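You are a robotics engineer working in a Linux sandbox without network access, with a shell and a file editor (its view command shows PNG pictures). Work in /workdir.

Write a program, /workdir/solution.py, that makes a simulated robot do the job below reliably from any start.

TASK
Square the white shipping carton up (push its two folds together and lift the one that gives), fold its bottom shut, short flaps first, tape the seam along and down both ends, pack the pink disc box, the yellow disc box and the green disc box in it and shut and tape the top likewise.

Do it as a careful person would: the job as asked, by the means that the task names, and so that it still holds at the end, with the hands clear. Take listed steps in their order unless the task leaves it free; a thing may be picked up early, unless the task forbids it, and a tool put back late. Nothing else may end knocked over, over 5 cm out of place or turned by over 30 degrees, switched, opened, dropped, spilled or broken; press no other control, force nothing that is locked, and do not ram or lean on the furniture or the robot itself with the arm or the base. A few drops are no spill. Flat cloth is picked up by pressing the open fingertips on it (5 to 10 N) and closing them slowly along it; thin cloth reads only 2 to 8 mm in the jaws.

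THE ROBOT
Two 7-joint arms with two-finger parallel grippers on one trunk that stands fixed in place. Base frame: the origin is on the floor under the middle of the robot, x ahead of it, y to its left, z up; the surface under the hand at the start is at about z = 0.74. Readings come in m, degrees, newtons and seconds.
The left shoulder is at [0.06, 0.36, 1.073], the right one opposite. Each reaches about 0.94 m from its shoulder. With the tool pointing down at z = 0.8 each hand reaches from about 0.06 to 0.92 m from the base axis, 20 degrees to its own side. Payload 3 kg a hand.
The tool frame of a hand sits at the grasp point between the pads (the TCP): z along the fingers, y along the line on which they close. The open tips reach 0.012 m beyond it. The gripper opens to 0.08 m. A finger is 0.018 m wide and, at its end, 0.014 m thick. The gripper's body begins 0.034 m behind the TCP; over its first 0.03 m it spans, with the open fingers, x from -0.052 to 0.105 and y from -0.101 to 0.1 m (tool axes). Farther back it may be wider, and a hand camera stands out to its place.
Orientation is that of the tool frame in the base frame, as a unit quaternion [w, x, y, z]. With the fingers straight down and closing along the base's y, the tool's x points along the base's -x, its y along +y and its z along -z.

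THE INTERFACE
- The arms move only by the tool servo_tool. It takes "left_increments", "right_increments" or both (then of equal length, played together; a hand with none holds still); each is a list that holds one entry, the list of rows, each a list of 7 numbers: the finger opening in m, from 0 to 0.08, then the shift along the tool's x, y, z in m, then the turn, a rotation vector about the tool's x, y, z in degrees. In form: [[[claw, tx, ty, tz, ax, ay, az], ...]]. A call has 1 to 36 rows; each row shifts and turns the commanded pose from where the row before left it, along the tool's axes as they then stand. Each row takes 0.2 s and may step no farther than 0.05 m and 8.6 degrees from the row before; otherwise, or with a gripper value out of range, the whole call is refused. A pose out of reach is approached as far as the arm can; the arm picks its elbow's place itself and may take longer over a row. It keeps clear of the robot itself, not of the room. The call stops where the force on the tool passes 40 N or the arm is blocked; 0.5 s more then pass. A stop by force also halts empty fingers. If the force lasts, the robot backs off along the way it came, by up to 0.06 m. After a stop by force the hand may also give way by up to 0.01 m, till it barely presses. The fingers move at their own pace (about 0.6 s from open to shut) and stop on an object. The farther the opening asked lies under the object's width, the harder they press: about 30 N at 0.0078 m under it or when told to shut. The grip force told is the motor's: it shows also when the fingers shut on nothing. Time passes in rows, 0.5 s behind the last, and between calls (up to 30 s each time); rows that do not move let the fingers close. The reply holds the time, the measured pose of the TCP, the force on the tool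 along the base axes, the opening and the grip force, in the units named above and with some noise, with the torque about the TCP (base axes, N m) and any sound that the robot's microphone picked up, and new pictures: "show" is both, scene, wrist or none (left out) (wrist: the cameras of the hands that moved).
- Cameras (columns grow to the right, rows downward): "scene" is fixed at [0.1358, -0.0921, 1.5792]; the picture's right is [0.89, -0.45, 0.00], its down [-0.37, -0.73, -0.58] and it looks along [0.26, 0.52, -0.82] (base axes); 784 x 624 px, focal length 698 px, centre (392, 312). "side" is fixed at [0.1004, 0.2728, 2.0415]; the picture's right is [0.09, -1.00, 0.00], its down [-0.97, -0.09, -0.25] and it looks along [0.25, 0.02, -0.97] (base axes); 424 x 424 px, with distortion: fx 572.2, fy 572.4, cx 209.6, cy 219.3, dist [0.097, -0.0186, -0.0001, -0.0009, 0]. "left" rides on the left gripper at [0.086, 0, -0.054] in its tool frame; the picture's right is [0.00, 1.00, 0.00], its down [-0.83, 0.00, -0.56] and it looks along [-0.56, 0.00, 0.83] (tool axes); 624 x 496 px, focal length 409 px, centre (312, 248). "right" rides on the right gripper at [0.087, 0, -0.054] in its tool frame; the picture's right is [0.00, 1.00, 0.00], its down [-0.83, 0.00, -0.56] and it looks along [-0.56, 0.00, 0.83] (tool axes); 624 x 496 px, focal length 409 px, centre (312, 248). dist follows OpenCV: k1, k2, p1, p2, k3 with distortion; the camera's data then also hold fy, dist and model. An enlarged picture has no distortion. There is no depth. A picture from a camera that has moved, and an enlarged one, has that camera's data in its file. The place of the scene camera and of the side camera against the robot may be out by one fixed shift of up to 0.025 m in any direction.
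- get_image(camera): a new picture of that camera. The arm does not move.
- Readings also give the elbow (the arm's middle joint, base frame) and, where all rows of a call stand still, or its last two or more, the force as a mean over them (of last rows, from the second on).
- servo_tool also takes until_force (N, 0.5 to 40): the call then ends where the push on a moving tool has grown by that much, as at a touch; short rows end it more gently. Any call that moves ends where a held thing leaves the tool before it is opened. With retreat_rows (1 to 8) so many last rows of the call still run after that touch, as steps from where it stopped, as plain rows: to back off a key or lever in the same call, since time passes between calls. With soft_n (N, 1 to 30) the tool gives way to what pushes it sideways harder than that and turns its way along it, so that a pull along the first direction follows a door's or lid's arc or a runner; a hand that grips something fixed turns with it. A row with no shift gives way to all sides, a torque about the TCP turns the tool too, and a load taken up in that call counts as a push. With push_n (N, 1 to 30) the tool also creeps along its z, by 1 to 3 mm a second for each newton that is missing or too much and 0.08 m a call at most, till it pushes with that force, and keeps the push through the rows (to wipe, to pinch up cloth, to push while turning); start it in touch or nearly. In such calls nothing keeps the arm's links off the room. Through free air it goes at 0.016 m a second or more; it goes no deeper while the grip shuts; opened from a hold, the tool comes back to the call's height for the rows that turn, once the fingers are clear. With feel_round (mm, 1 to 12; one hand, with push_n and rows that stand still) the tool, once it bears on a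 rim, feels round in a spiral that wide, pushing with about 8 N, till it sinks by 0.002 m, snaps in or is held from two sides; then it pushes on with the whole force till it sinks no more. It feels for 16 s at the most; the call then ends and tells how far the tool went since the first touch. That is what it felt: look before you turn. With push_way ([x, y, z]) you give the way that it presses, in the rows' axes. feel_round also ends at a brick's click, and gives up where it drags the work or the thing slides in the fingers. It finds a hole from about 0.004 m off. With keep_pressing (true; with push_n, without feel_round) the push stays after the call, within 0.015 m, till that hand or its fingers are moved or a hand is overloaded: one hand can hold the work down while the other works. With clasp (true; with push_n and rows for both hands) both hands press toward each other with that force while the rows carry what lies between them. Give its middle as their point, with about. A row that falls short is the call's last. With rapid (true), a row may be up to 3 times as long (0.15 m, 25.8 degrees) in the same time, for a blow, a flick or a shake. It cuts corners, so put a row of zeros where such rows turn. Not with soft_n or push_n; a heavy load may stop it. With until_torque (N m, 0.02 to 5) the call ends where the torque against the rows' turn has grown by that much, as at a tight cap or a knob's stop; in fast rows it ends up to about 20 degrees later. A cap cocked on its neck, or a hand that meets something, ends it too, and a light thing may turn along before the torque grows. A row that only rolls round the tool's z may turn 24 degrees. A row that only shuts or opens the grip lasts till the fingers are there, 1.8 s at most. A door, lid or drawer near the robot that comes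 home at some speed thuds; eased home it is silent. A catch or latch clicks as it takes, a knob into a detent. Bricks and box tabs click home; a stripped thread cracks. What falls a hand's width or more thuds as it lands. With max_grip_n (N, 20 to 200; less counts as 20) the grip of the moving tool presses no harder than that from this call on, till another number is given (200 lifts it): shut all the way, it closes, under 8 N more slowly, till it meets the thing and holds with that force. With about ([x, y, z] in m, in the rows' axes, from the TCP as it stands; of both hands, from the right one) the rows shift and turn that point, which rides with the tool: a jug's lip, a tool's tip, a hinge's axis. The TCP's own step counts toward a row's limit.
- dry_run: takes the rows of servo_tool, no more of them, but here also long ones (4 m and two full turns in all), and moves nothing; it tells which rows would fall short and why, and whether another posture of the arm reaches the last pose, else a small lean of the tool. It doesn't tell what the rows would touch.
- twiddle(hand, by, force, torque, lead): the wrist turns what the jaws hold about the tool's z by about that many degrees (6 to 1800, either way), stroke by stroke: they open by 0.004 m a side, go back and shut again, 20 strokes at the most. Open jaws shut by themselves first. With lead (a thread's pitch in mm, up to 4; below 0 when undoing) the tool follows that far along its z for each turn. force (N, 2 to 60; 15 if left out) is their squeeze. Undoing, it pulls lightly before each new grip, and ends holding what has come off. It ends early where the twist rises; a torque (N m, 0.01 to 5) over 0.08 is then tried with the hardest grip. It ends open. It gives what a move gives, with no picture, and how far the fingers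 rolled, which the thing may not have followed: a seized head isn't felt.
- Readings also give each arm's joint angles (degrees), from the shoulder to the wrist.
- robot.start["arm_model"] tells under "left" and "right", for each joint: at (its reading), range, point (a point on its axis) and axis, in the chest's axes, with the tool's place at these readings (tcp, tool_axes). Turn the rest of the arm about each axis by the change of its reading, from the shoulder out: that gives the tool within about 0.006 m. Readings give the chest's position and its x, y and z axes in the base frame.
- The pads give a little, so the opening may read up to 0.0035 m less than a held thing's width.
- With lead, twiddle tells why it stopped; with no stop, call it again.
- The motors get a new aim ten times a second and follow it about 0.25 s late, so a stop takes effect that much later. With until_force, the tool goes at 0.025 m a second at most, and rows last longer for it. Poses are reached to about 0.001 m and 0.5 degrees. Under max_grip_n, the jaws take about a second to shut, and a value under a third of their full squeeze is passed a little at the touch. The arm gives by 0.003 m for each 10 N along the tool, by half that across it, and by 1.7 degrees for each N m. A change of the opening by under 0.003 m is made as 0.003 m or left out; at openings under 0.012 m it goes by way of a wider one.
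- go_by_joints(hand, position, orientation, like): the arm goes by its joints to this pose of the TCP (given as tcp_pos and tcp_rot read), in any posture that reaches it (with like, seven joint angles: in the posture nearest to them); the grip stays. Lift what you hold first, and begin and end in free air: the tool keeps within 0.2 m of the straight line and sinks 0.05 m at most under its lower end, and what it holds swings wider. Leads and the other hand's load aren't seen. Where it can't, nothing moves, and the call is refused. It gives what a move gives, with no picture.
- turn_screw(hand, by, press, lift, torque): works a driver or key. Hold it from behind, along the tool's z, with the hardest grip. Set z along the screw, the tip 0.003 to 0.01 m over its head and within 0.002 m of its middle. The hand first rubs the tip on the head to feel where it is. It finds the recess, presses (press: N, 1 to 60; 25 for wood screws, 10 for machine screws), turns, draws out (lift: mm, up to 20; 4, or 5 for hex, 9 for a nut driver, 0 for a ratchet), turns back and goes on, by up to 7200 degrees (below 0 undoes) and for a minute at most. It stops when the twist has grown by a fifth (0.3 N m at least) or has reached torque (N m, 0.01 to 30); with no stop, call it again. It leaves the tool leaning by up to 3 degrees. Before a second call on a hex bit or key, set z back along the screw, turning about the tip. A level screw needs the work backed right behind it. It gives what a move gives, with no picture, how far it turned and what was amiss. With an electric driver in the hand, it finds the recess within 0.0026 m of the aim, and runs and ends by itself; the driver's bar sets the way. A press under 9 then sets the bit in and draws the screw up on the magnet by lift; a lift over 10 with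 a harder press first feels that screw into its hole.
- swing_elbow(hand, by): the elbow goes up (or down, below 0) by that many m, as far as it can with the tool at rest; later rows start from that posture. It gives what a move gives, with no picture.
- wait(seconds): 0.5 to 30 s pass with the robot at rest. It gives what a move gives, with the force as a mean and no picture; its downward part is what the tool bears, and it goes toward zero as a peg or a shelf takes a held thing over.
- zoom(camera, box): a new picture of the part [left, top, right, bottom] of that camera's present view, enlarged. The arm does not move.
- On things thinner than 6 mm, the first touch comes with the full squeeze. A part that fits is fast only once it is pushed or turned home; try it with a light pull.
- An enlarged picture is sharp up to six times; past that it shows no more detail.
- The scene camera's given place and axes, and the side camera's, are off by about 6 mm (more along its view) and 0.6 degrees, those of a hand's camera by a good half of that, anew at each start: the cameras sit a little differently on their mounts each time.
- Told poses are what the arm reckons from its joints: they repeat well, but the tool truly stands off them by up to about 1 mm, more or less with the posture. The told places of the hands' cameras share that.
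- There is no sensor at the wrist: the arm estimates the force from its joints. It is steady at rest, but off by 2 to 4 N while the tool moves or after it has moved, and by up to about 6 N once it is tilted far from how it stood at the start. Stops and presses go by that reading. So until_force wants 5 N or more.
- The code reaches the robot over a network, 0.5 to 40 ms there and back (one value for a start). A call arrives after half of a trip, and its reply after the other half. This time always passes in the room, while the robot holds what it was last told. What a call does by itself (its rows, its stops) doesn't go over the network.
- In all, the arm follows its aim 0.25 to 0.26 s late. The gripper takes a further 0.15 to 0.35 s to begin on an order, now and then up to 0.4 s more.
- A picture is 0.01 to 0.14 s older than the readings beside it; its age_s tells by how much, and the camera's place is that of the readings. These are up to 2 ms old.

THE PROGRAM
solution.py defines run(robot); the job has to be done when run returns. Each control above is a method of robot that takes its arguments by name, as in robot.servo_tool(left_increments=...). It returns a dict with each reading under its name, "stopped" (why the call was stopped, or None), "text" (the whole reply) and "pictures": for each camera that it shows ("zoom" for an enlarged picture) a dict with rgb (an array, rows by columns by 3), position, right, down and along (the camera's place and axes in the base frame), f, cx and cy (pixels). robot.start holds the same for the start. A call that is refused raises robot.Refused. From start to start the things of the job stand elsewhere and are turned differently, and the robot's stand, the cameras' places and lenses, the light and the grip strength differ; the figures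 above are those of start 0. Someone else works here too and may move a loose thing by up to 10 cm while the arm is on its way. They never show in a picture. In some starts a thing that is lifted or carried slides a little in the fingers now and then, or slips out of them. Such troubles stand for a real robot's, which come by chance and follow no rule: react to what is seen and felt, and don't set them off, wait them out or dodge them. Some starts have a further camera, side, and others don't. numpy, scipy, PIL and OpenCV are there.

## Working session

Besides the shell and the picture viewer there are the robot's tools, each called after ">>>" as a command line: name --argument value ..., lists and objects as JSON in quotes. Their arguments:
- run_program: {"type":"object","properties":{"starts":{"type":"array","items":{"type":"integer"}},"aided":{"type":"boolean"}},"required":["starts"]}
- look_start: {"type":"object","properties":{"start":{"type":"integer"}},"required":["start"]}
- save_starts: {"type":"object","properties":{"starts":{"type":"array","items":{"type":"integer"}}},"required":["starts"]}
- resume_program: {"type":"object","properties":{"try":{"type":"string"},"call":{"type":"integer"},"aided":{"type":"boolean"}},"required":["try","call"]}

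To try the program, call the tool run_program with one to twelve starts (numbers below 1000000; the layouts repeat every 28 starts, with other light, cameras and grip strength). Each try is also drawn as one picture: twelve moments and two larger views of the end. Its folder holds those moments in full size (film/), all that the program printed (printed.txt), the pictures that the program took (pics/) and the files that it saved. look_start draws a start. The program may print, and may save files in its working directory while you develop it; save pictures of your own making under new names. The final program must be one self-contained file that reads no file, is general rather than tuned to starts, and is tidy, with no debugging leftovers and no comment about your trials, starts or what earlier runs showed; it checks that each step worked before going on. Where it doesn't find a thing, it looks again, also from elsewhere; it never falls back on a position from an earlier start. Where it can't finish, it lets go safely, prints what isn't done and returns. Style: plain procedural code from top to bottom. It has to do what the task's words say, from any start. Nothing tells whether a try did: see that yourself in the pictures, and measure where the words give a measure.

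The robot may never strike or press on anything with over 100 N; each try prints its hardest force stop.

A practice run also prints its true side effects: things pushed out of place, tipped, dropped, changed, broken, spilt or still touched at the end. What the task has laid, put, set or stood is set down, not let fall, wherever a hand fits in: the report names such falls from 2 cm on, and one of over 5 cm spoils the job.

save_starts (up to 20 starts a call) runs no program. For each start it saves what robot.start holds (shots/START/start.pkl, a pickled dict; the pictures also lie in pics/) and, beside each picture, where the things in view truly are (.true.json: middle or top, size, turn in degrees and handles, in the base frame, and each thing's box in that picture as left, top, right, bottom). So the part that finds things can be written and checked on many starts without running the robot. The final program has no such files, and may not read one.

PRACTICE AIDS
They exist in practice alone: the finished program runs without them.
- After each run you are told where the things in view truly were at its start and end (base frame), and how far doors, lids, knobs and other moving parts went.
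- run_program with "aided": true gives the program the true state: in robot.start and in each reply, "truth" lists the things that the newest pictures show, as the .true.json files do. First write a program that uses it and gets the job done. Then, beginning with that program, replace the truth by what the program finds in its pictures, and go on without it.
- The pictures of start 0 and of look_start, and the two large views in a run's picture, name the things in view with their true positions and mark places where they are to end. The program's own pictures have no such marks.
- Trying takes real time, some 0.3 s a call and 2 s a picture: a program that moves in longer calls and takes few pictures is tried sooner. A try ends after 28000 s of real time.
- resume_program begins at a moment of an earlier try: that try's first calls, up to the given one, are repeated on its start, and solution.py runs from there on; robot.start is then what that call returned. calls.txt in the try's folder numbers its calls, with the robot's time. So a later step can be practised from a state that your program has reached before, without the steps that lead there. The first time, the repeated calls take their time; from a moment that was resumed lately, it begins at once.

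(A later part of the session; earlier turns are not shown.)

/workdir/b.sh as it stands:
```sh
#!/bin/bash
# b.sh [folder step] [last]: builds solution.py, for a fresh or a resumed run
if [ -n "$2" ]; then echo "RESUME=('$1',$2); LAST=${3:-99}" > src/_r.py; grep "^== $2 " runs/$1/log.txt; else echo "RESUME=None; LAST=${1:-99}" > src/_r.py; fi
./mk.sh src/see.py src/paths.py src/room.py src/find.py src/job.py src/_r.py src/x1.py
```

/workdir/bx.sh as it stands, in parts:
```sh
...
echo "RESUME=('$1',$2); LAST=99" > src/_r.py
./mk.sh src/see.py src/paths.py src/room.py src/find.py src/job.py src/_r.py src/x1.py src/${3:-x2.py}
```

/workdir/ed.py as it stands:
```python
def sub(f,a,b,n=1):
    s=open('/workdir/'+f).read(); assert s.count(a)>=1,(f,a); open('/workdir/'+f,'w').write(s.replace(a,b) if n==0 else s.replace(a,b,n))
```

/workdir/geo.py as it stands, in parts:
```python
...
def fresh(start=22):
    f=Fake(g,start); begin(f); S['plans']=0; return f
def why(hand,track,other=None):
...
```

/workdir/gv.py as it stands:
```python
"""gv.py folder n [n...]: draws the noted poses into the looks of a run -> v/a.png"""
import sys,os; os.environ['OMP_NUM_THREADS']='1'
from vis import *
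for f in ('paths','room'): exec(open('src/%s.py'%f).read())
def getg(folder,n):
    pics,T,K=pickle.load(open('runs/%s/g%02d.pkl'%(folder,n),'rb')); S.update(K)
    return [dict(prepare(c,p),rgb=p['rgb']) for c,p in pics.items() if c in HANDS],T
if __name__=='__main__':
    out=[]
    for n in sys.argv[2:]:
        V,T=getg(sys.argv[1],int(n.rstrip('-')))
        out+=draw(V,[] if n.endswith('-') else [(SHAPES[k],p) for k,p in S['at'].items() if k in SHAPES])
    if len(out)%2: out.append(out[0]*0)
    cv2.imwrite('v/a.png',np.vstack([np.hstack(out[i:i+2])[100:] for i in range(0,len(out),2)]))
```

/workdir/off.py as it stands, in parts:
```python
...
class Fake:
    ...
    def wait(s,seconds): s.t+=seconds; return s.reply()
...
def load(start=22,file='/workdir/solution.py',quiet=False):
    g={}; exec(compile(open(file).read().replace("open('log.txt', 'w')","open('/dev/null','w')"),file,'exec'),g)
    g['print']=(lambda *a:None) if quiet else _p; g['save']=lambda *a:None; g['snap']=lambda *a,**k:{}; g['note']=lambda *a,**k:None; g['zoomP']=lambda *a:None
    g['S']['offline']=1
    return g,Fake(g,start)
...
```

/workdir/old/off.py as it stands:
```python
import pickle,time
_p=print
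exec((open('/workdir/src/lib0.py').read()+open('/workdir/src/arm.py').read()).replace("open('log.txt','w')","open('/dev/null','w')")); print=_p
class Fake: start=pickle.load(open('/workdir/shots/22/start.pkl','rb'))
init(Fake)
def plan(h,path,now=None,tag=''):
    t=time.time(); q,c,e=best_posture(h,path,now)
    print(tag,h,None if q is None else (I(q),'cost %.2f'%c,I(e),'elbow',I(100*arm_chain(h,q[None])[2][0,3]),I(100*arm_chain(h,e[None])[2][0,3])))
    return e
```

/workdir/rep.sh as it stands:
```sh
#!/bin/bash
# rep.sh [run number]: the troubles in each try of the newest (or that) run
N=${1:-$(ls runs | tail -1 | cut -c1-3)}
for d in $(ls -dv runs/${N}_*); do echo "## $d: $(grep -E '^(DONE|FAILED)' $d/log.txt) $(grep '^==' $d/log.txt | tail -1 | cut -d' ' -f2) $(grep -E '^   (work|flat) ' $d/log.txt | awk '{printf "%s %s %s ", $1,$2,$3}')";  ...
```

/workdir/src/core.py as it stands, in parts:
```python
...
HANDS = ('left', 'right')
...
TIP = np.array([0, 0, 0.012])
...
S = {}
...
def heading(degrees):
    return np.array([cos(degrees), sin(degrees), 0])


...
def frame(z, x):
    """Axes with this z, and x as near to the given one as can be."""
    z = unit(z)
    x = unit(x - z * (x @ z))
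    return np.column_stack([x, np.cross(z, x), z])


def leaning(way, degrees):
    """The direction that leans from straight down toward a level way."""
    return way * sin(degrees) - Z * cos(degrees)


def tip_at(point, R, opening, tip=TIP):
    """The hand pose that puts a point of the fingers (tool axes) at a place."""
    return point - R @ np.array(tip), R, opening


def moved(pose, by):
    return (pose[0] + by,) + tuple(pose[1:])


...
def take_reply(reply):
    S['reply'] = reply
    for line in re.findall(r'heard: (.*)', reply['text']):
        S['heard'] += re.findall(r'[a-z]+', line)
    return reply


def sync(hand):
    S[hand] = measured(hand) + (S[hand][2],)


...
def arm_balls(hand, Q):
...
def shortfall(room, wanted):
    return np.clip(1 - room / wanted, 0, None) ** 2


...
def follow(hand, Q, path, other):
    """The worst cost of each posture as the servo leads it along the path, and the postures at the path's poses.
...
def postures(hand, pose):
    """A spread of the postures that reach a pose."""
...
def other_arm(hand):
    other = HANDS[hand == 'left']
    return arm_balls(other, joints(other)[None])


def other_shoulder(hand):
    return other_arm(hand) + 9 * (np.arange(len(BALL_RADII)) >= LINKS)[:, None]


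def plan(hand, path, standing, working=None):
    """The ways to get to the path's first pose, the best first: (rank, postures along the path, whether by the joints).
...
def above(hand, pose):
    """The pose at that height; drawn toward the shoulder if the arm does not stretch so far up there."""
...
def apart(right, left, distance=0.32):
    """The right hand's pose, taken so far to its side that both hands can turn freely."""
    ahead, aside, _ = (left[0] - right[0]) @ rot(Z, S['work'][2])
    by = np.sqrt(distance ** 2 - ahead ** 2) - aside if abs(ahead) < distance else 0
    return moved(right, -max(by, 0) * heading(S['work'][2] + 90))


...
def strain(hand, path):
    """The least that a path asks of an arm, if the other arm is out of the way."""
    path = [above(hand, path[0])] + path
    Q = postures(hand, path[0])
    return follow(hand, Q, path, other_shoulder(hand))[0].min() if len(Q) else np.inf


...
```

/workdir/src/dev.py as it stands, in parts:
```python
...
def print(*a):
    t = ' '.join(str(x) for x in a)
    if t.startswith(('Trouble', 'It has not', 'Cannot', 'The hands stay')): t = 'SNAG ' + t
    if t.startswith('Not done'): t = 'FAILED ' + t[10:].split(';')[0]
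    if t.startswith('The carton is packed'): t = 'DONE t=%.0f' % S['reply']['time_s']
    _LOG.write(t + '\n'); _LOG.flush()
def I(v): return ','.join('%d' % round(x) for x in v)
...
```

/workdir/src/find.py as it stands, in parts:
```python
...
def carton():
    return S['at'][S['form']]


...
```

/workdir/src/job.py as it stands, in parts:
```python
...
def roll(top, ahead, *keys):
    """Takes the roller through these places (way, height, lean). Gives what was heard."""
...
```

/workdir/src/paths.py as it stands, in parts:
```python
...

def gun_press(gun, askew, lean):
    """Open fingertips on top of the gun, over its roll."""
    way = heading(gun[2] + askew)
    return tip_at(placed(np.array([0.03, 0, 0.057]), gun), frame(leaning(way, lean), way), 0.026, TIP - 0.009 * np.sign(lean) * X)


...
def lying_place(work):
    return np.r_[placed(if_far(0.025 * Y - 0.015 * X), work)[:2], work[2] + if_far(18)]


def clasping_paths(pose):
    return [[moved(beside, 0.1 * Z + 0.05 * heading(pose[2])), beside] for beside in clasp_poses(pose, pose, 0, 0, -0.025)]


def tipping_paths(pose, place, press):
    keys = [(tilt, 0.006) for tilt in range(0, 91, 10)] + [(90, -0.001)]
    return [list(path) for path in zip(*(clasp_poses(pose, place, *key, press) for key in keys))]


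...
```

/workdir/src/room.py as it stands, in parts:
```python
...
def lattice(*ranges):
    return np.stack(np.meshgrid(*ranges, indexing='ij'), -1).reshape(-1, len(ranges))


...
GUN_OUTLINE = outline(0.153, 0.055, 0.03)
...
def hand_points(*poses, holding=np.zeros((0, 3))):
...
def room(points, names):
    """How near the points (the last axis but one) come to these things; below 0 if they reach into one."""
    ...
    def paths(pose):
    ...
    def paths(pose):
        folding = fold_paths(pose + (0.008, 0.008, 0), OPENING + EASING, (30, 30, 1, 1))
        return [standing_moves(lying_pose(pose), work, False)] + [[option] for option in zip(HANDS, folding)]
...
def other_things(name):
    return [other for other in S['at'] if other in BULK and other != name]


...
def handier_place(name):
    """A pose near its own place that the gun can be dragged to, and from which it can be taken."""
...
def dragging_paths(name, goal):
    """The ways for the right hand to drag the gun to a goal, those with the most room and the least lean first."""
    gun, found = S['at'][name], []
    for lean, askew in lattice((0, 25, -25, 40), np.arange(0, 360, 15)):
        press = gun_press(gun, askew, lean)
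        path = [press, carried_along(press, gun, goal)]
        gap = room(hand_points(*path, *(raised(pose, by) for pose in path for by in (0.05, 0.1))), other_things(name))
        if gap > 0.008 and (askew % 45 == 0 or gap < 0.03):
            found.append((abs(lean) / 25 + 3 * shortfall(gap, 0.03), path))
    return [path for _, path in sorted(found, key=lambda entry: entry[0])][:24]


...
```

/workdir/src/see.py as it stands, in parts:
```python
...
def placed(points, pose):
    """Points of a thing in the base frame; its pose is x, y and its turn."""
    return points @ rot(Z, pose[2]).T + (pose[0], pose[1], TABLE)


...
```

```bash
cd /workdir && ./rep.sh 106 200 16
```

```text
## runs/106_start75: DONE t=1070 17 work 538,116,0 0.2+0.2 flat 535,200,-20 1.2+1.3 
     !! t=181.4 right hand : row 2 (row 2: the arm is stretched; short by 0.029 m and 0.0 degrees)
   shift yellow 602,496,176 602,456,176 askew -90
## runs/106_start76: DONE t=1139 17 work 537,132,0 0.4+0.2 flat 519,168,-35 3.2+1.6 
   shift yellow 599,391,64 719,411,64 askew 0
     !! t=200.0 right hand : row 2 (row 2: the arm would meet the other arm; short by 0.012 m and 0.
     !! t=200.7 right hand : row 1 (row 1: the arm would meet the other arm; short by 0.02 m and 0.0
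     !! t=201.4 right hand : row 1 (row 1: the arm would meet the other arm; short by 0.02 m and 0.0
SNAG stand it bottom up: the right hand does not reach its place.
[snag] t=201.4 | L p=514,401,1336 e=0,2,1 F=2,0,1 q=-5,-14,-1,95,1,99,-90 | R p=391,244,1040 e=0,0,0 F=1,-1,0 q=63,49,22,59,-62,110,-76
SNAG It has not worked to stand it bottom up.
     !! t=224.3 right hand : row 3 (row 3: the arm would meet the other arm; short by 0.036 m and 0.
     !! t=225.1 right hand : row 1 (row 1: the arm would meet the other arm; short by 0.018 m and 0.
     !! t=225.8 right hand : row 1 (row 1: the arm would meet the other arm; short by 0.018 m and 0.
[snag] t=225.8 | L p=513,400,1336 e=0,0,0 F=2,1,0 q=-2,-14,-3,95,0,99,-90 | R p=390,245,1029 e=0,0,0 F=-1,-1,1 q=62,50,23,59,-63,110,-75
     ?? t=250.0 right drift from 66,48,20,52,-63,115,-82 to 51,68,47,60,-84,113,-63 not 63,60,20,61,-62,101,-66
     !! t=269.3 right hand : row 3 (row 3: the arm is stretched; short by 0.032 m and 0.0 degrees)
     ?? t=501.8 right drift from -40,81,96,136,78,13,-12 to -38,79,90,145,97,14,-69 not -37,99,92,144,88,-5,-71
## runs/106_start77: DONE t=1070 17 work 524,102,0 0.1+0.2 flat 485,105,-30 1.5+1.4 
     !! t=209.0 right hand : row 3 (row 3: the arm is stretched; short by 0.008 m and 0.0 degrees)
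## runs/106_start79: DONE t=1109 17 work 552,102,0 0.3+0.1 flat 525,45,0 0.4+0.9 
   shift pink 558,343,23 558,363,38 askew 15
   shift yellow 670,313,171 690,313,186 askew 15
## runs/106_start80: DONE t=1035 17 work 551,118,0 0.3+0.2 flat 509,58,-5 0.6+1.1 
     ?? t=522.2 wall gap 24 q=-16,41,17,102,48,84,4 p=605,205,883
     ?? t=812.5 right drift from 164,-39,-123,121,31,14,-93 to 164,-54,-124,119,-1,6,-70 not 170,-47,-128,117,29,9,-94
## runs/106_start82: DONE t=1040 17 work 540,115,0 0.2+0.2 flat 582,169,-15 1.1+0.9 
     !! t=177.6 right hand : row 3 (row 3: the arm is stretched; short by 0.011 m and 0.0 degrees)
## runs/106_start83: FAILED tape the bottom 6 work 493,115,0 0.3+0.7 flat 481,109,5 0.9+1.2 
     !! t=350.0 heard: thud
     !! t=350.0 stopped in row 29 (right hand): the held thing left the tool
SNAG tape the bottom: a move was stopped: stopped in row 29 (right hand): the held thing left the tool
[snag] t=350.0 | L p=421,109,925 e=1,-2,6 F=-2,0,7 q=-35,-12,72,148,20,38,26 | R p=635,-42,1147 e=0,0,0 F=0,1,-1 g=0.0 q=-12,23,26,108,95,87,44
     !! t=352.6 stopped in row 1 (right hand): the held thing left the tool
SNAG It has not worked to tape the bottom.
   shift gun 757,-14,141 617,-239,141
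   shift gun 753,25,199 557,-239,139
SNAG tape the bottom: the right arm has no posture for the next move.
[snag] t=385.1 | L p=296,396,1280 e=0,0,-1 F=0,0,1 q=-9,-57,-4,135,6,98,-66 | R p=374,-53,1210 e=0,0,0 F=1,1,0 q=2,-30,33,124,18,79,-26
   shift gun 756,23,194 557,-209,134
[snag] t=400.9 | L p=295,396,1283 e=-1,0,1 F=1,0,0 q=-9,-57,-4,134,6,98,-65 | R p=637,26,1098 e=1,0,0 F=0,0,0 q=8,36,37,69,-16,86,43
[snag] t=418.4 | L p=296,396,1282 e=0,0,0 F=0,0,0 q=-10,-57,-4,134,7,98,-66 | R p=639,23,1098 e=0,0,0 F=0,-1,0 q=7,36,39,70,-17,86,42
[snag] t=435.7 | L p=295,396,1282 e=-1,-1,0 F=0,0,0 q=-9,-57,-4,134,7,98,-65 | R p=638,23,1098 e=-1,0,0 F=0,0,0 q=5,37,42,69,-20,87,44
## runs/106_start84: FAILED lay the carton down 8 work 442,166,6 0.8+2.7 flat 415,205,20 4.1+3.2 
SNAG lay the carton down: the arms have no postures for the next move.
[snag] t=476.4 | L p=629,210,1148 e=-1,-1,0 F=0,1,1 q=-9,2,25,106,-4,67,-151 | R p=276,-135,1282 e=0,-1,0 F=0,-1,0 q=34,-49,6,132,8,87,-23
SNAG It has not worked to lay the carton down.
[snag] t=490.1 | L p=308,322,1210 e=0,1,-1 F=1,0,1 q=-26,-63,18,145,20,95,-65 | R p=343,-14,1210 e=1,0,0 F=0,-1,1 q=33,-24,14,123,7,77,-16
[snag] t=501.4 | L p=307,321,1210 e=0,0,0 F=-1,0,1 q=-26,-63,18,144,20,96,-64 | R p=342,-14,1211 e=0,0,0 F=-1,-2,0 q=33,-24,14,123,7,76,-16
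[snag] t=512.8 | L p=308,321,1210 e=0,0,0 F=0,1,2 q=-26,-63,18,144,19,95,-64 | R p=343,-14,1210 e=1,0,0 F=1,-1,-1 q=33,-24,15,123,7,77,-16
[snag] t=524.1 | L p=307,321,1210 e=0,0,0 F=-1,-1,1 q=-27,-63,18,144,20,96,-65 | R p=343,-14,1210 e=0,0,0 F=0,0,-2 q=33,-24,14,123,7,76,-16
## runs/106_start85: DONE t=1030 17 work 553,115,0 0.3+0.1 flat 624,165,351 0.9+1.0 
   shift green 550,404,112 530,464,127 askew 0
## runs/106_start86: DONE t=1145 17 work 554,100,0 0.4+0.1 flat 572,118,-20 2.1+1.0 
     !! t=5.0 the left forearm leant on something, up to 21 N
     !! t=5.0 stopped in row 4 (left hand): the arm was blocked
SNAG look the table over: a move was stopped: stopped in row 4 (left hand): the arm was blocked
[snag] t=5.0 | L p=406,386,1137 e=0,0,0 F=-1,2,0 q=17,-42,-18,146,-11,74,-13 | R p=482,-24,1210 e=0,0,0 F=-1,-1,-1 q=35,-7,3,107,2,76,-17
     !! t=8.3 the left forearm leant on something, up to 9 N
   shift pink 606,334,118 606,414,118 askew 0
     !! t=131.6 stopped in row 21 (right hand):  40 N 
SNAG square the carton up: a move was stopped: stopped in row 21 (right hand):  40 N 
[snag] t=131.6 | L p=636,292,754 e=0,0,0 F=0,4,-2 q=-4,38,10,118,-15,26,88 | R p=517,-41,794 e=0,0,0 F=-1,-3,0 q=44,30,-8,124,8,27,-40
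     !! t=141.5 heard: thud
SNAG It has not worked to square the carton up.
## runs/106_start87: DONE t=1078 17 work 506,101,6 0.7+0.6 flat 440,89,5 1.2+1.1 
   shift pink 402,461,150 402,461,120 askew -30
## runs/106_start88: DONE t=1056 17 work 521,132,0 0.1+0.3 flat 566,183,-10 1.0+1.0 
     !! t=178.1 right hand : row 2 (row 2: the arm is stretched; short by 0.01 m and 0.0 degrees)
   shift green 689,490,151 689,470,151 askew 0
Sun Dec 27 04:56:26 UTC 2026
```

```bash
cd /workdir && sed -n '/^== 6/,$p' runs/106_start83/log.txt | cut -c1-200 | head -50; echo; sed -n '1,/^== 3/p' runs/106_start86/log.txt | cut -c1-230
```

```text
== 6 tape the bottom t=308 call=100 g=12 cpu=73
  see tapegun 556,-177,2 q0.85 
   reach right rank 2.1 J -4,-5,22,118,5,78,13 -> -10,-3,28,124,5,70,14 
   reach left rank 1.9 s -21,-32,49,135,26,69,19 -> 2,4,13,141,66,40,-125 
  again stanslee 495,119,5,0,85,81,53,51 q0.74 err 1,2,0
  again tapegun 557,-179,2 q0.90 err 0,1,-1
   gun: tcp in gun axes [-31.1 -17.7  34.4] tilt 2 yaw off 0.3 grip 22.3 told [-28.  -18.5  52. ]
     !! t=350.0 heard: thud
     !! t=350.0 stopped in row 29 (right hand): the held thing left the tool; the commanded pose is now the measured one
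SNAG Trouble while trying to tape the bottom: a move was stopped: stopped in row 29 (right hand): the held thing left the tool; the commanded pose is now the measured one.
   <snag> rbf=90 rw=90 bbf=88 fbf=89 lbf=90 btf=2 | C 488,188,860 yaw -175 tilt 90
[snag] t=350.0 | L p=421,109,925 e=1,-2,6 F=-2,0,7 q=-35,-12,72,148,20,38,26 | R p=635,-42,1147 e=0,0,0 F=0,1,-1 g=0.0 q=-12,23,26,108,95,87,44
     !! t=352.6 stopped in row 1 (right hand): the held thing left the tool; the commanded pose is now the measured one
  see stanslee 494,117,6,0,83,80,52,52 q0.60 err -1,1,1
     truth  fbf=52 bbf=52 rbf=87 lbf=87 rw=90 | C 488,188,860 yaw -175 tilt 90
     tape [0.0, 0.0]
SNAG It has not worked to tape the bottom.
  see tapegun 757,-14,141 q0.90 
   shift gun 757,-14,141 617,-239,141
  again tapegun 754,-17,134 q0.62 err 2,-42,24
  see tapegun 753,25,199 q0.55 
   shift gun 753,25,199 557,-239,139
SNAG Trouble while trying to tape the bottom: the right arm has no posture for the next move.
   <snag> bbf=52 rbf=87 fbf=52 rw=90 lbf=87 | C 488,188,860 yaw -175 tilt 90
[snag] t=385.1 | L p=296,396,1280 e=0,0,-1 F=0,0,1 q=-9,-57,-4,135,6,98,-66 | R p=374,-53,1210 e=0,0,0 F=1,1,0 q=2,-30,33,124,18,79,-26
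  see stanslee 494,118,6,0,87,80,52,52 q0.57 err 0,1,1
     truth  fbf=52 bbf=52 rbf=87 rw=90 lbf=87 | C 488,188,860 yaw -175 tilt 90
     tape [0.0, 0.0]
SNAG It has not worked to tape the bottom.
  see tapegun 756,23,194 q0.61 err 4,-2,-6
   shift gun 756,23,194 557,-209,134
SNAG Trouble while trying to tape the bottom: the right arm has no posture for the next move.
   <snag> bbf=52 lbf=87 fbf=52 rbf=87 rw=90 | C 488,188,860 yaw -175 tilt 90
[snag] t=400.9 | L p=295,396,1283 e=-1,0,1 F=1,0,0 q=-9,-57,-4,134,6,98,-65 | R p=637,26,1098 e=1,0,0 F=0,0,0 q=8,36,37,69,-16,86,43
  see stanslee 494,117,6,0,87,80,52,52 q0.57 err -1,1,1
     truth  fbf=52 bbf=52 rbf=87 rw=90 lbf=87 | C 488,188,860 yaw -175 tilt 90
     tape [0.0, 0.0]
SNAG It has not worked to tape the bottom.
  see tapegun 756,23,194 q0.60 err 4,-2,-6
   shift gun 756,23,194 557,-209,134
SNAG Trouble while trying to tape the bottom: the right arm has no posture for the next move.
   <snag> bbf=52 lbf=87 fbf=52 rbf=87 rw=90 | C 488,188,860 yaw -175 tilt 90
[snag] t=418.4 | L p=296,396,1282 e=0,0,0 F=0,0,0 q=-10,-57,-4,134,7,98,-66 | R p=639,23,1098 e=0,0,0 F=0,-1,0 q=7,36,39,70,-17,86,42
  see stanslee 494,117,6,0,88,80,52,52 q0.57 err 0,1,1
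     truth  fbf=52 bbf=52 rbf=87 rw=90 lbf=87 | C 488,188,860 yaw -175 tilt 90
     tape [0.0, 0.0]
SNAG It has not worked to tape the bottom.
  see tapegun 756,23,194 q0.61 err 4,-2,-6
   shift gun 756,23,194 557,-209,134
SNAG Trouble while trying to tape the bottom: the right arm has no posture for the next move.

== 0 look the table over t=0 call=0 g=0 cpu=0
     !! t=5.0 the left forearm leant on something, up to 21 N
     !! t=5.0 stopped in row 4 (left hand): the arm was blocked; the commanded pose is now the measured one
SNAG Trouble while trying to look the table over: a move was stopped: stopped in row 4 (left hand): the arm was blocked; the commanded pose is now the measured one.
   <snag> | C 553,167,741 yaw -88 tilt 0
[snag] t=5.0 | L p=406,386,1137 e=0,0,0 F=-1,2,0 q=17,-42,-18,146,-11,74,-13 | R p=482,-24,1210 e=0,0,0 F=-1,-1,-1 q=35,-7,3,107,2,76,-17
     !! t=8.3 the left forearm leant on something, up to 9 N
   table 421,538,0
  see pink 605,334,118 q0.72 err 1,0,0
  see yell 477,360,31 q0.69 err 1,-1,0
  see gree 738,427,119 q0.77 err 1,2,0
  see tapegun 663,-159,32 q0.88 
  see leaf 902,148,-10 q0.93 
  see flatcart 557,97,2 q0.63 err 2,0,0
== 1 bring the flat carton within reach t=15 call=20 g=4 cpu=11
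   work 554,100,0 0.4+0.1 n=3 gaps 27,36,151,53,152 0.0,0.0,0.0,0.0,0.0,0.0,0.0,0.0,0.0,0.0
   flat 572,118,-20 2.1+1.0 n=22 gaps -15,34,83,23,157 0.1,0.9,0.0
  see pink 606,334,118 q0.76 err 2,0,0
  again pink 606,335,118 q0.69 err 2,1,0
   shift pink 606,334,118 606,414,118 askew 0
  again pink 605,334,118 q0.82 err 1,0,0
  see pink 606,413,118 q0.77 err 1,0,0
   route 557,97,2 490,108,2 490,108,-9 572,118,-20
  again flatcart 558,98,2 q0.62 err 2,1,0
  see flatcart 576,120,340 q0.64 
     truth 
== 2 square the carton up t=110 call=54 g=10 cpu=51
  again flatcart 576,120,340 q0.65 err 3,1,1
     !! t=131.6 stopped in row 21 (right hand): the force on the tool passed its limit at 40 N (the readings are from after the stop); the command
SNAG Trouble while trying to square the carton up: a move was stopped: stopped in row 21 (right hand): the force on the tool passed its limit at 40 N (the readings are from after the stop); the commanded pose is now the measured o
   <snag> rw=16 | C 598,187,745 yaw -110 tilt 2
[snag] t=131.6 | L p=636,292,754 e=0,0,0 F=0,4,-2 q=-4,38,10,118,-15,26,88 | R p=517,-41,794 e=0,0,0 F=-1,-3,0 q=44,30,-8,124,8,27,-40
     !! t=141.5 heard: thud
  see flatcart 581,135,340 q0.60 err 2,1,0
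     truth  | C 602,200,742 yaw -110 tilt 0
SNAG It has not worked to square the carton up.
  again flatcart 578,136,339 q0.57 err 0,2,-1
  see lyinslee 605,193,337,22,-2,6,2,-2 q0.55 err 1,1,-1
     truth  lw=68 | C 631,258,835 yaw -112 tilt 68
== 3 stand it bottom up t=242 call=96 g=15 cpu=60
```

View /workdir/runs/106_start83/s02_snag.png

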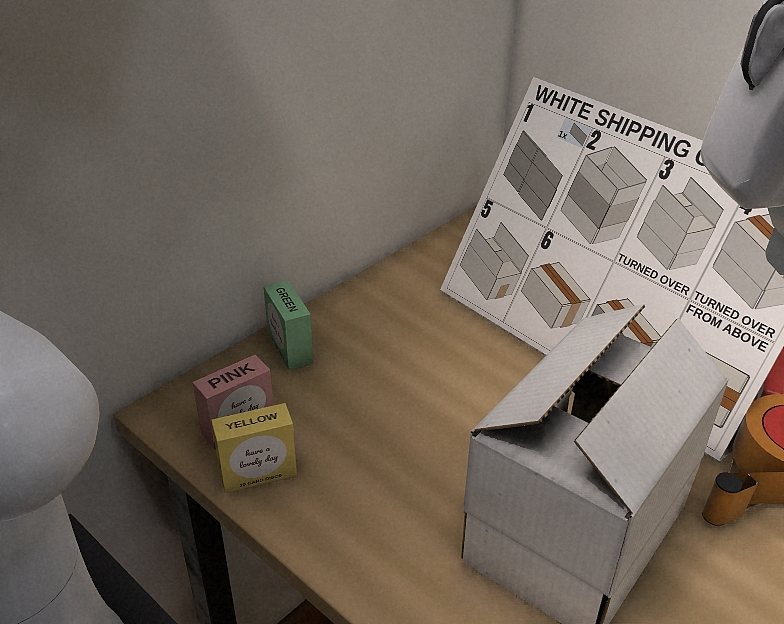

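```bash
cd /workdir && ls runs/106_start83/g*.pkl | tr '\n' ' '; python3 gv.py 106_start83 16 17 18 19 2>&1 | tail -3
```

```text
runs/106_start83/g01.pkl runs/106_start83/g02.pkl runs/106_start83/g03.pkl runs/106_start83/g04.pkl runs/106_start83/g05.pkl runs/106_start83/g06.pkl runs/106_start83/g07.pkl runs/106_start83/g08.pkl runs/106_start83/g09.pkl runs/106_start83/g10.pkl runs/106_start83/g11.pkl runs/106_start83/g12.pkl runs/106_start83/g13.pkl runs/106_start83/g14.pkl runs/106_start83/g15.pkl runs/106_start83/g16.pkl runs/106_start83/g17.pkl runs/106_start83/g18.pkl runs/106_start83/g19.pkl runs/106_start83/g20.pkl runs/106_start83/g21.pkl runs/106_start83/g22.pkl runs/106_start83/g23.pkl runs/106_start83/g24.pkl runs/106_start83/g25.pkl runs/106_start83/g26.pkl runs/106_start83/g27.pkl 
```

View /workdir/v/a.png

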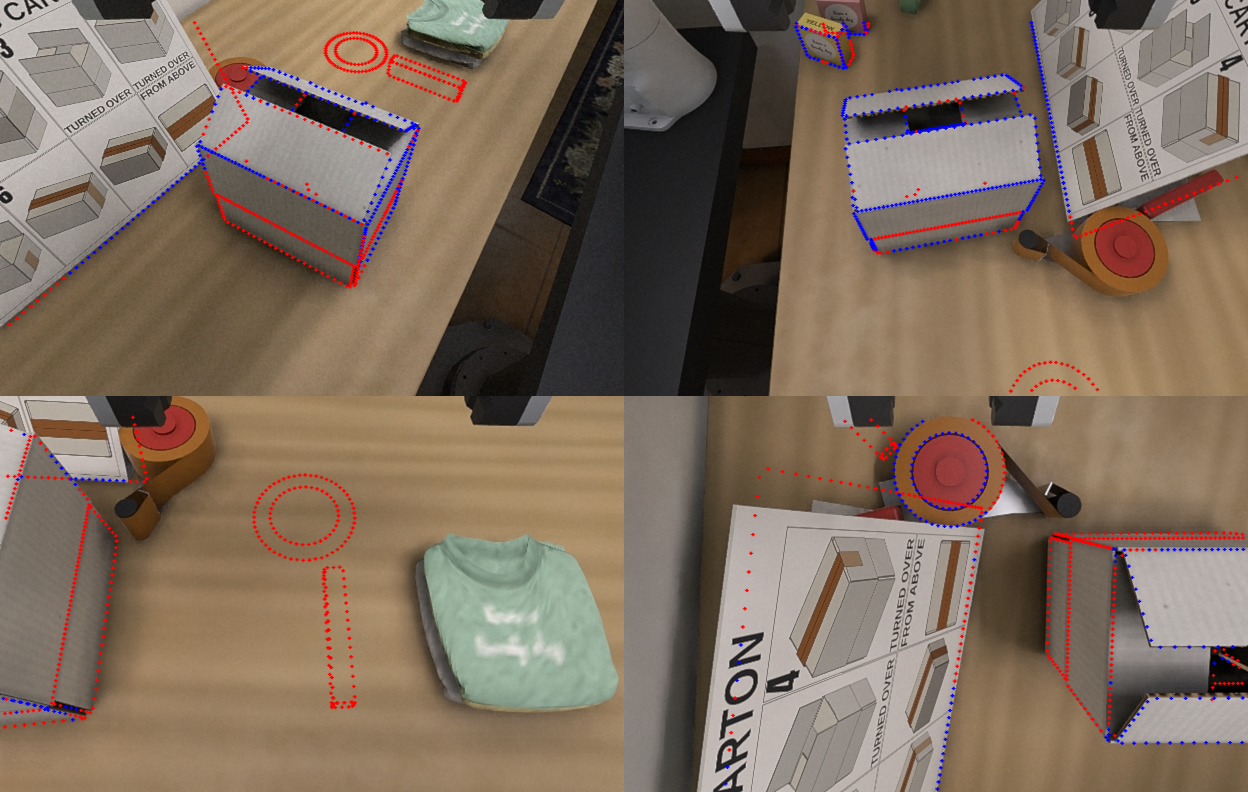

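```bash
cd /workdir && cat t5.py | head -70; cat geo.py | head -40
```

```text
import os; os.environ['OMP_NUM_THREADS']='1'; os.environ['OPENBLAS_NUM_THREADS']='1'
os.system('./b.sh')
from geo import *
from lay import things
import pickle,time,sys
from multiprocessing import Pool
def setup(s):
    f=fresh(s); st=f.start; S['casts']={}; S['mounts']=np.zeros((2,6))
    V=[prepare(c,st['pictures'][c]) for c in ('scene','left','right')]
    tb=find_table(V); yaw=tb[2]; near=tb[:2]@heading(yaw)[:2]; left=tb[:2]@heading(yaw+90)[:2]; S['inward']=heading(yaw); S['corner']=near*heading(yaw)+left*heading(yaw+90)+TABLE*Z; S['wall']=(heading(yaw+90),left+.012)
    T,B=things(s); A=S['at']={c:np.r_[b['centre'][:2],b['yaw']] for c,b in zip(COLOURS,B)}; A['wall']=np.r_[S['corner'][:2],yaw]
    sh,sp=SHAPES['leaflet'],SPOTS['leaflet']; A['leaflet']=best_fit(V[1:],sh,search(V,sp,table_places(.013,.3,.65),yaw+np.arange(-25,26,5)))
    if s<12:
        pics,_=pickle.load(open('runs/053_start%d/g01_survey.pkl'%s,'rb')); A['leaflet']=spot('leaflet',None,[prepare(c,pics[c]) for c in HANDS])[0]
    if s==19: A['leaflet']=np.array([.8,.2,0])
    g=T.get('red tape gun'); sh,sp=SHAPES['tape gun'],SPOTS['tape gun']
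    A['tape gun']=np.r_[g['centre'][:2],g['yaw']] if g else best_fit(V[1:],sh,search(V,sp,table_places(.013),yaw+np.arange(-40,41,5)))
    c=T['white shipping carton']; A['flat carton']=np.r_[(np.array(c['centre'])+0.07*heading(c['yaw']))[:2],c['yaw']+90]
    S['lane']=S['wall'][1]-placed(0*Z,A['tape gun'])@S['wall'][0]
    return f
def job(s):
    setup(s); t=time.time(); A=S['at']; K=[1e3,1e3,1]; o='%2d'%s
    try:
        w=choose_work_place(); o+=' | work %s %s %.0fs'%(I(w*K),S['dbg'],time.time()-t); t=time.time()
        p=choose_flat_place(A['flat carton'],w); o+=' | flat %s>%s %s %.0fs'%(I(A['flat carton']*K),I(p*K),S['dbg'],time.time()-t)
        return o,dict(A,work=w,target=p)
    except Snag as e: return o+' none',dict(A)
if __name__=='__main__':
    L=[int(a) for a in sys.argv[1:]] or range(28)
    R=[]
    with Pool(2) as P:
        for r in P.imap(job,L,1): R.append(r); print(r[0],flush=True)
    pickle.dump({s:r[1] for s,r in zip(L,R)},open('v/places.pkl','wb'))
import numpy as np, itertools
from off import load
g,_=load(quiet=True); globals().update({k:v for k,v in g.items() if k not in ('print',)})
def box(x,y,z,R=np.eye(3),t=np.zeros(3),name=''):
    lo,hi=np.array([x,y,z]).T; return (t+R@((lo+hi)/2),R,(hi-lo)/2,name)
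def hand(pose,fingers=True):
    p,R,o=pose
    b=[((-.021,.021),(-.102,.102),(-.064,-.034),'body'),((-.03,.03),(-.1,.1),(-.1,-.064),'body2'),((-.052,-.02),(-.022,.022),(-.08,-.045),'block'),
       ((.075,.111),(-.019,.019),(-.085,-.05),'cam'),((.03,.09),(-.008,.008),(-.115,-.075),'stalk'),((-.045,.045),(-.045,.045),(-.29,-.1),'link')]
    if fingers: b+=[((-.009,.009),(o/2,o/2+.014),(-.034,.012),'f1'),((-.009,.009),(-o/2-.014,-o/2),(-.034,.012),'f2')]
    return [box(x,y,z,R,p,n) for x,y,z,n in b]
U=np.array([v for v in itertools.product(np.linspace(-1,1,11),repeat=3) if sum(abs(np.array(v))==1)>=2])
def pts(b): return b[0]+(U*b[2])@b[1].T
def sd(P,b):
    q=np.abs((P-b[0])@b[1])-b[2]; return np.linalg.norm(np.maximum(q,0),axis=1)+np.minimum(q.max(1),0)
def sat(a,b):
    ax=np.vstack([a[1].T,b[1].T,np.cross(a[1].T[:,None],b[1].T[None]).reshape(-1,3)]); n=np.linalg.norm(ax,axis=1); ax=ax[n>1e-6]/n[n>1e-6,None]
    return (np.abs(ax@(a[0]-b[0]))-np.abs(ax@a[1])@a[2]-np.abs(ax@b[1])@b[2]).max()
def gap(A,B): return min((round(sat(a,b)*1000,1),a[3],b[3]) for a in A for b in B)
def flap(rim,inward,half,width,angle,drop=0,name='flap'):
    d=sin(angle)*inward+cos(angle)*Z; side=np.cross(Z,inward); R=np.column_stack([d,side,np.cross(d,side)])
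    return box((0,.07),(-width,width),(-.0015,.0015),R,rim-half*inward-drop*Z,name)
def walls(rim,ahead,h=0.1):
    R=np.column_stack([ahead,np.cross(Z,ahead),Z])
    return [box((-.103,.103),(s*.0715-.0015,s*.0715+.0015),(-h,0),R,rim,'long') for s in (1,-1)]+[box((s*.1015-.0015,s*.1015+.0015),(-.073,.073),(-h,-.0035),R,rim,'short') for s in (1,-1)]
from off import Fake
NB='col s1 s2 sh up el el f3 f2 b13 b6 b0 wr t245 t2 t15 hb hb hb cam tip'.split()
def fresh(start=22):
    f=Fake(g,start); begin(f); S['plans']=0; return f
def why(hand,track,other=None):
    low,high=np.array(S['arms'][hand]['range']).T; low[3]=25
    for k,q in enumerate(track):
        a=arm_balls(hand,q[None])[0]; m=np.minimum(q-low,high-q); w=S['wall'][1]-a@S['wall'][0]-BALL_RADII
        s='  %s %-30s lim q%d %2d wall %s %d low %d'%(hand[0],I(q),m.argmin()+1,m.min(),NB[w.argmin()],w.min()*1000,((a[:,2]-BALL_RADII)[:13].min()-TABLE)*1000)
        if other is not None:
            b=other[min(k,len(other)-1)]; G=np.linalg.norm(a[:,None]-b[None],axis=2)-BALL_RADII[:,None]-BALL_RADII; G[13:,13:]=1
            i,j=np.unravel_index(G.argmin(),G.shape); s+=' gap %s-%s %d'%(NB[i],NB[j],G.min()*1000)
        print(s)
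def best_pair(left,right,show=True):
    found=[]
```

```bash
cd /workdir && cat > t30.py <<'EOF'
from t5 import *
import geo; G=geo.g
f=fresh(83%28); st=pickle.load(open('runs/106_start83/state06.pkl','rb')); S.update(st); S['offline']=1; S['robot']=f
f.q['left']=np.array([-9,-57,-4,135,6,98,-66.]); f.q['right']=np.array([2,-30,33,124,18,79,-26.]); f.cmd={}
take_reply(f.wait(seconds=1))
for h in HANDS: sync(h)
A=S['at']; S['gun place']=A['tape gun']; A['tape gun']=np.array([.756,.023,200]); print({k:I(v[:3]*(1e3,1e3,1)) for k,v in A.items()})
goal=handier_place('tape gun'); print(goal); gun=A['tape gun']
for lean in (0,25,-25,40,-40,55):
  print(lean,[(a,int(1e3*room(hand_points(gun_press(gun,a,lean)),other_things('tape gun')))) for a in range(0,360,15) if room(hand_points(gun_press(gun,a,lean)),other_things('tape gun'))>-.02])
P=dragging_paths('tape gun',goal); print(len(P),[round(strain('right',p),1) for p in P])
print(room(placed(GUN_OUTLINE,gun),['leaflet']),room(placed(np.array([[.03,0,.057]]),gun),['leaflet']))
EOF
python3 t30.py
```

```text
{'wall': '272,589,0', 'pink': '356,470,171', 'yellow': '327,401,153', 'green': '487,531,69', 'tape gun': '756,23,200', 'leaflet': '692,245,-3', 'standing sleeve': '494,118,5'}
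[  0.55537224  -0.23649072 140.        ]
0 [(15, -16), (30, -9), (60, -17), (75, -16), (165, -15), (240, -18), (255, -16), (345, -11)]
25 [(150, -12), (165, -11), (195, -16), (225, -12), (240, 1), (255, -3)]
-25 [(0, -11), (15, -11), (30, -4), (45, -1), (60, -5), (75, -3), (330, -12), (345, -9)]
40 [(150, -7), (165, -9), (180, -10), (195, -7), (210, -2), (225, 1), (240, 4), (255, 1), (270, -14)]
-40 [(0, -10), (15, -7), (30, -1), (45, 1), (60, 4), (75, 1), (90, -14), (330, -7), (345, -9)]
55 [(165, -8), (180, -9), (195, -3), (210, 2), (225, 4), (240, 7), (255, 5), (270, -2)]
0 []
-0.04817545927032294 0.01936172293865429
```

```bash
cd /workdir && cat > /tmp/e.py <<'EOF'
from ed import sub
sub('src/paths.py', '''def gun_press(gun, askew, lean):
    """Open fingertips on top of the gun, over its roll."""
    way = heading(gun[2] + askew)
    return tip_at(placed(np.array([0.03, 0, 0.057]), gun), frame(leaning(way, lean), way), 0.026, TIP - 0.009 * np.sign(lean) * X)
''', '''def gun_press(gun, askew, lean, off):
    """Open fingertips on top of the gun, over its roll or so far off its middle."""
    way = heading(gun[2] + askew)
    point = placed(np.array([0.033, 0, 0.057]), gun) - off * way
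    return tip_at(point, frame(leaning(way, lean), way), 0.026, TIP - 0.009 * np.sign(lean) * X)
''')
sub('src/room.py', '''    for lean, askew in lattice((0, 25, -25, 40), np.arange(0, 360, 15)):
        press = gun_press(gun, askew, lean)
''', '''    for askew, lean, off in lattice(np.arange(0, 360, 15), (0, 25, -25, 40), (0, -0.028, 0.028)):
        press = gun_press(gun, askew, lean, off)
''')
sub('src/room.py', "found.append((abs(lean) / 25 + 3 * shortfall(gap, 0.03), path))", "found.append((abs(lean) / 25 + 40 * abs(off) + 3 * shortfall(gap, 0.03), path))")
sub('t30.py', "for lean in (0,25,-25,40,-40,55):", "for lean in ():")
EOF
python3 /tmp/e.py; python3 t30.py; sed -n '/^== 7/,$p' runs/106_start84/log.txt | cut -c1-200 | head -20; grep -n "see stanslee\|work\|flat " runs/106_start84/log.txt | cut -c1-150
```

```text
{'wall': '272,589,0', 'pink': '356,470,171', 'yellow': '327,401,153', 'green': '487,531,69', 'tape gun': '756,23,200', 'leaflet': '692,245,-3', 'standing sleeve': '494,118,5'}
[  0.55537224  -0.23649072 140.        ]
12 [np.float64(0.0), np.float64(0.0), np.float64(0.0), np.float64(0.1), np.float64(0.0), np.float64(0.0), np.float64(0.5), np.float64(1.6), np.float64(1.0), np.float64(0.0), np.float64(0.1), np.float64(0.1)]
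-0.04817545927032294 0.01936172293865429
== 7 put the tape gun back t=476 call=170 g=17 cpu=91
== 8 lay the carton down t=476 call=170 g=17 cpu=91
SNAG Trouble while trying to lay the carton down: the arms have no postures for the next move.
   <snag> lbf=90 fbf=90 bbf=90 rbf=90 rw=90 ftf=2 | C 429,240,860 yaw -168 tilt 90
[snag] t=476.4 | L p=629,210,1148 e=-1,-1,0 F=0,1,1 q=-9,2,25,106,-4,67,-151 | R p=276,-135,1282 e=0,-1,0 F=0,-1,0 q=34,-49,6,132,8,87,-23
  see stanslee 442,170,12,0,90,90,69,71 q0.52 err -2,0,0
     truth  fbf=90 rbf=90 bbf=90 rw=90 lbf=90 | C 429,240,860 yaw -168 tilt 90
SNAG It has not worked to lay the carton down.
SNAG Trouble while trying to lay the carton down: the arms have no postures for the next move.
   <snag> fbf=90 rbf=90 bbf=90 rw=90 lbf=90 | C 429,240,860 yaw -168 tilt 90
[snag] t=490.1 | L p=308,322,1210 e=0,1,-1 F=1,0,1 q=-26,-63,18,145,20,95,-65 | R p=343,-14,1210 e=1,0,0 F=0,-1,1 q=33,-24,14,123,7,77,-16
  see stanslee 443,170,12,0,90,90,68,70 q0.53 err -1,0,0
     truth  fbf=90 rbf=90 bbf=90 rw=90 lbf=90 | C 429,240,860 yaw -168 tilt 90
SNAG It has not worked to lay the carton down.
SNAG Trouble while trying to lay the carton down: the arms have no postures for the next move.
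   <snag> fbf=90 rbf=90 bbf=90 rw=90 lbf=90 | C 429,240,860 yaw -168 tilt 90
[snag] t=501.4 | L p=307,321,1210 e=0,0,0 F=-1,0,1 q=-26,-63,18,144,20,96,-64 | R p=342,-14,1211 e=0,0,0 F=-1,-2,0 q=33,-24,14,123,7,76,-16
  see stanslee 443,170,12,0,90,90,68,70 q0.52 err -1,0,0
     truth  fbf=90 rbf=90 bbf=90 rw=90 lbf=90 | C 429,240,860 yaw -168 tilt 90
SNAG It has not worked to lay the carton down.
9:== 1 bring the flat carton within reach t=6 call=8 g=2 cpu=9
10:   work 442,166,6 0.8+2.7 n=40 gaps 34,72,158,31,23 0.0,0.0,0.2,0.8,0.8,0.5,0.2,0.2,0.0,0.0
11:   flat 415,205,20 4.1+3.2 n=48 gaps 41,54,152,5,52 1.3,1.9,0.0
24:  see stanslee 440,169,6,2,0,-1,2,-1 q0.54 err -1,2,0
29:  see stanslee 442,169,11,-2,64,64,-1,-2 q0.56 err -1,1,0
36:  see stanslee 442,169,12,0,83,81,52,51 q0.62 err -1,0,0
49:  see stanslee 443,170,12,0,90,90,87,71 q0.51 err -1,0,0
59:  see stanslee 442,170,12,0,90,90,69,71 q0.52 err -2,0,0
61:SNAG It has not worked to lay the carton down.
65:  see stanslee 443,170,12,0,90,90,68,70 q0.53 err -1,0,0
67:SNAG It has not worked to lay the carton down.
71:  see stanslee 443,170,12,0,90,90,68,70 q0.52 err -1,0,0
73:SNAG It has not worked to lay the carton down.
77:  see stanslee 443,170,12,0,90,90,68,70 q0.52 err -1,0,0
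79:SNAG It has not worked to lay the carton down.
83:  see stanslee 443,170,12,0,89,90,68,70 q0.52 err -1,0,0
85:SNAG It has not worked to lay the carton down.
```

```bash
cd /workdir && cat > t31.py <<'EOF'
from t5 import *
import geo; G=geo.g
f=fresh(0); st=pickle.load(open('runs/106_start84/state08.pkl','rb')); S.update(st); S['offline']=1; S['robot']=f
f.q['left']=np.array([-26,-63,18,145,20,95,-65.]); f.q['right']=np.array([33,-24,14,123,7,77,-16.]); f.cmd={}
take_reply(f.wait(seconds=1))
for h in HANDS: sync(h)
print(S['wall'],S['lane'],S['at']['leaflet'])
for yaw in (12,9,6,3):
  pose=carton().copy(); pose[2]=yaw; place=lying_place(S['work'])
  left,right=[first + path[::3] for first, path in zip(clasping_paths(pose), tipping_paths(pose, place, 0))]
  print('yaw',yaw,'strain',strain('left',left),strain('right',right))
  for ahead,distance in ((0,.32),(.1,.32),(0,.22)):
    l, r = [above('left', left[0])] * 2 + left, [above('right', right[0])] + right
    r.insert(0, apart(moved(r[0], ahead * heading(S['work'][2])), l[0], distance))
    P=plan('left', l, other_shoulder('left')); print(' ',ahead,distance,'left',[round(float(p[0]),1) for p in P[:4]],[[round(float(w[0]),1) for w in plan('right',r,other_arm('right'),arm_balls('left',p[1]))[:1]] for p in P[:2]])
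  if yaw==12:
    Q=postures('left',l[0]); c,tr=follow('left',Q,l,other_shoulder('left')); why('left',tr[c.argmin()]); print(c.min())
    Q=postures('right',r[0]); c,tr=follow('right',Q,r,other_shoulder('right')); why('right',tr[c.argmin()]); print(c.min())
EOF
python3 t31.py
```

```text
(array([0.00120871, 0.99999927, 0.        ]), np.float64(0.6525869227575969)) 0.7310111674688383 [0.63005581 0.25138278 3.21695588]
yaw 12 strain 21.004077656570434 0.0030498299856469187
  0 0.32 left [] []
  0.1 0.32 left [] []
  0 0.22 left [] []
  l 13,-48,-9,165,75,40,-58        lim q4  9 wall el 124 low 137
  l 13,-48,-9,165,75,40,-58        lim q4  9 wall el 124 low 137
  l 19,-31,-17,168,97,40,-91       lim q4  5 wall el 124 low 137
  l 20,-17,-20,174,114,49,-116     lim q4  0 wall el 145 low 137
  l 24,-17,-17,173,120,47,-116     lim q4  1 wall el 150 low 137
  l 23,-20,-20,164,81,47,-58       lim q4 10 wall el 139 low 137
  l 21,-2,-24,147,65,68,-29        lim q4 26 wall t245 155 low 137
  l 18,24,-24,128,64,91,-13        lim q4 45 wall t245 149 low 137
21.00407765657043
  r 41,-11,-2,134,93,36,-68        lim q4 40 wall tip 596 low 137
  r 44,-6,0,129,96,32,-68          lim q4 45 wall tip 548 low 137
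  r 43,6,0,131,114,36,-91          lim q4 43 wall tip 548 low 137
  r 44,13,0,137,130,43,-110        lim q5 33 wall tip 559 low 137
  r 46,14,2,134,132,40,-110        lim q5 31 wall tip 534 low 137
  r 42,12,3,128,96,40,-52          lim q4 46 wall tip 529 low 137
  r 37,21,0,117,79,57,-16          lim q4 56 wall hb 520 low 137
  r 32,38,-1,102,76,75,6           lim q2 60 wall hb 517 low 137
0.0030681358346837046
yaw 9 strain 0.9600019105624156 0.003058036130705541
  0 0.32 left [1.7, 2.0] [[0.0], [0.0]]
  0.1 0.32 left [1.7, 2.0] [[0.0], [0.0]]
  0 0.22 left [1.7, 2.0] [[0.0], [0.0]]
yaw 6 strain 0.7743955030946017 0.02894518413049572
  0 0.32 left [0.8, 1.2, 1.2, 1.2] [[0.0], [0.0]]
  0.1 0.32 left [0.8, 1.2, 1.2, 1.2] [[0.0], [0.0]]
  0 0.22 left [0.8, 1.2, 1.2, 1.2] [[0.1], [0.1]]
yaw 3 strain 0.6562297803085693 0.15497921801786863
  0 0.32 left [0.7, 1.1, 1.1, 1.1] [[0.2], [0.2]]
  0.1 0.32 left [0.7, 1.1, 1.1, 1.1] [[0.2], [0.2]]
  0 0.22 left [0.7, 1.1, 1.1, 1.1] [[0.2], [0.2]]
```

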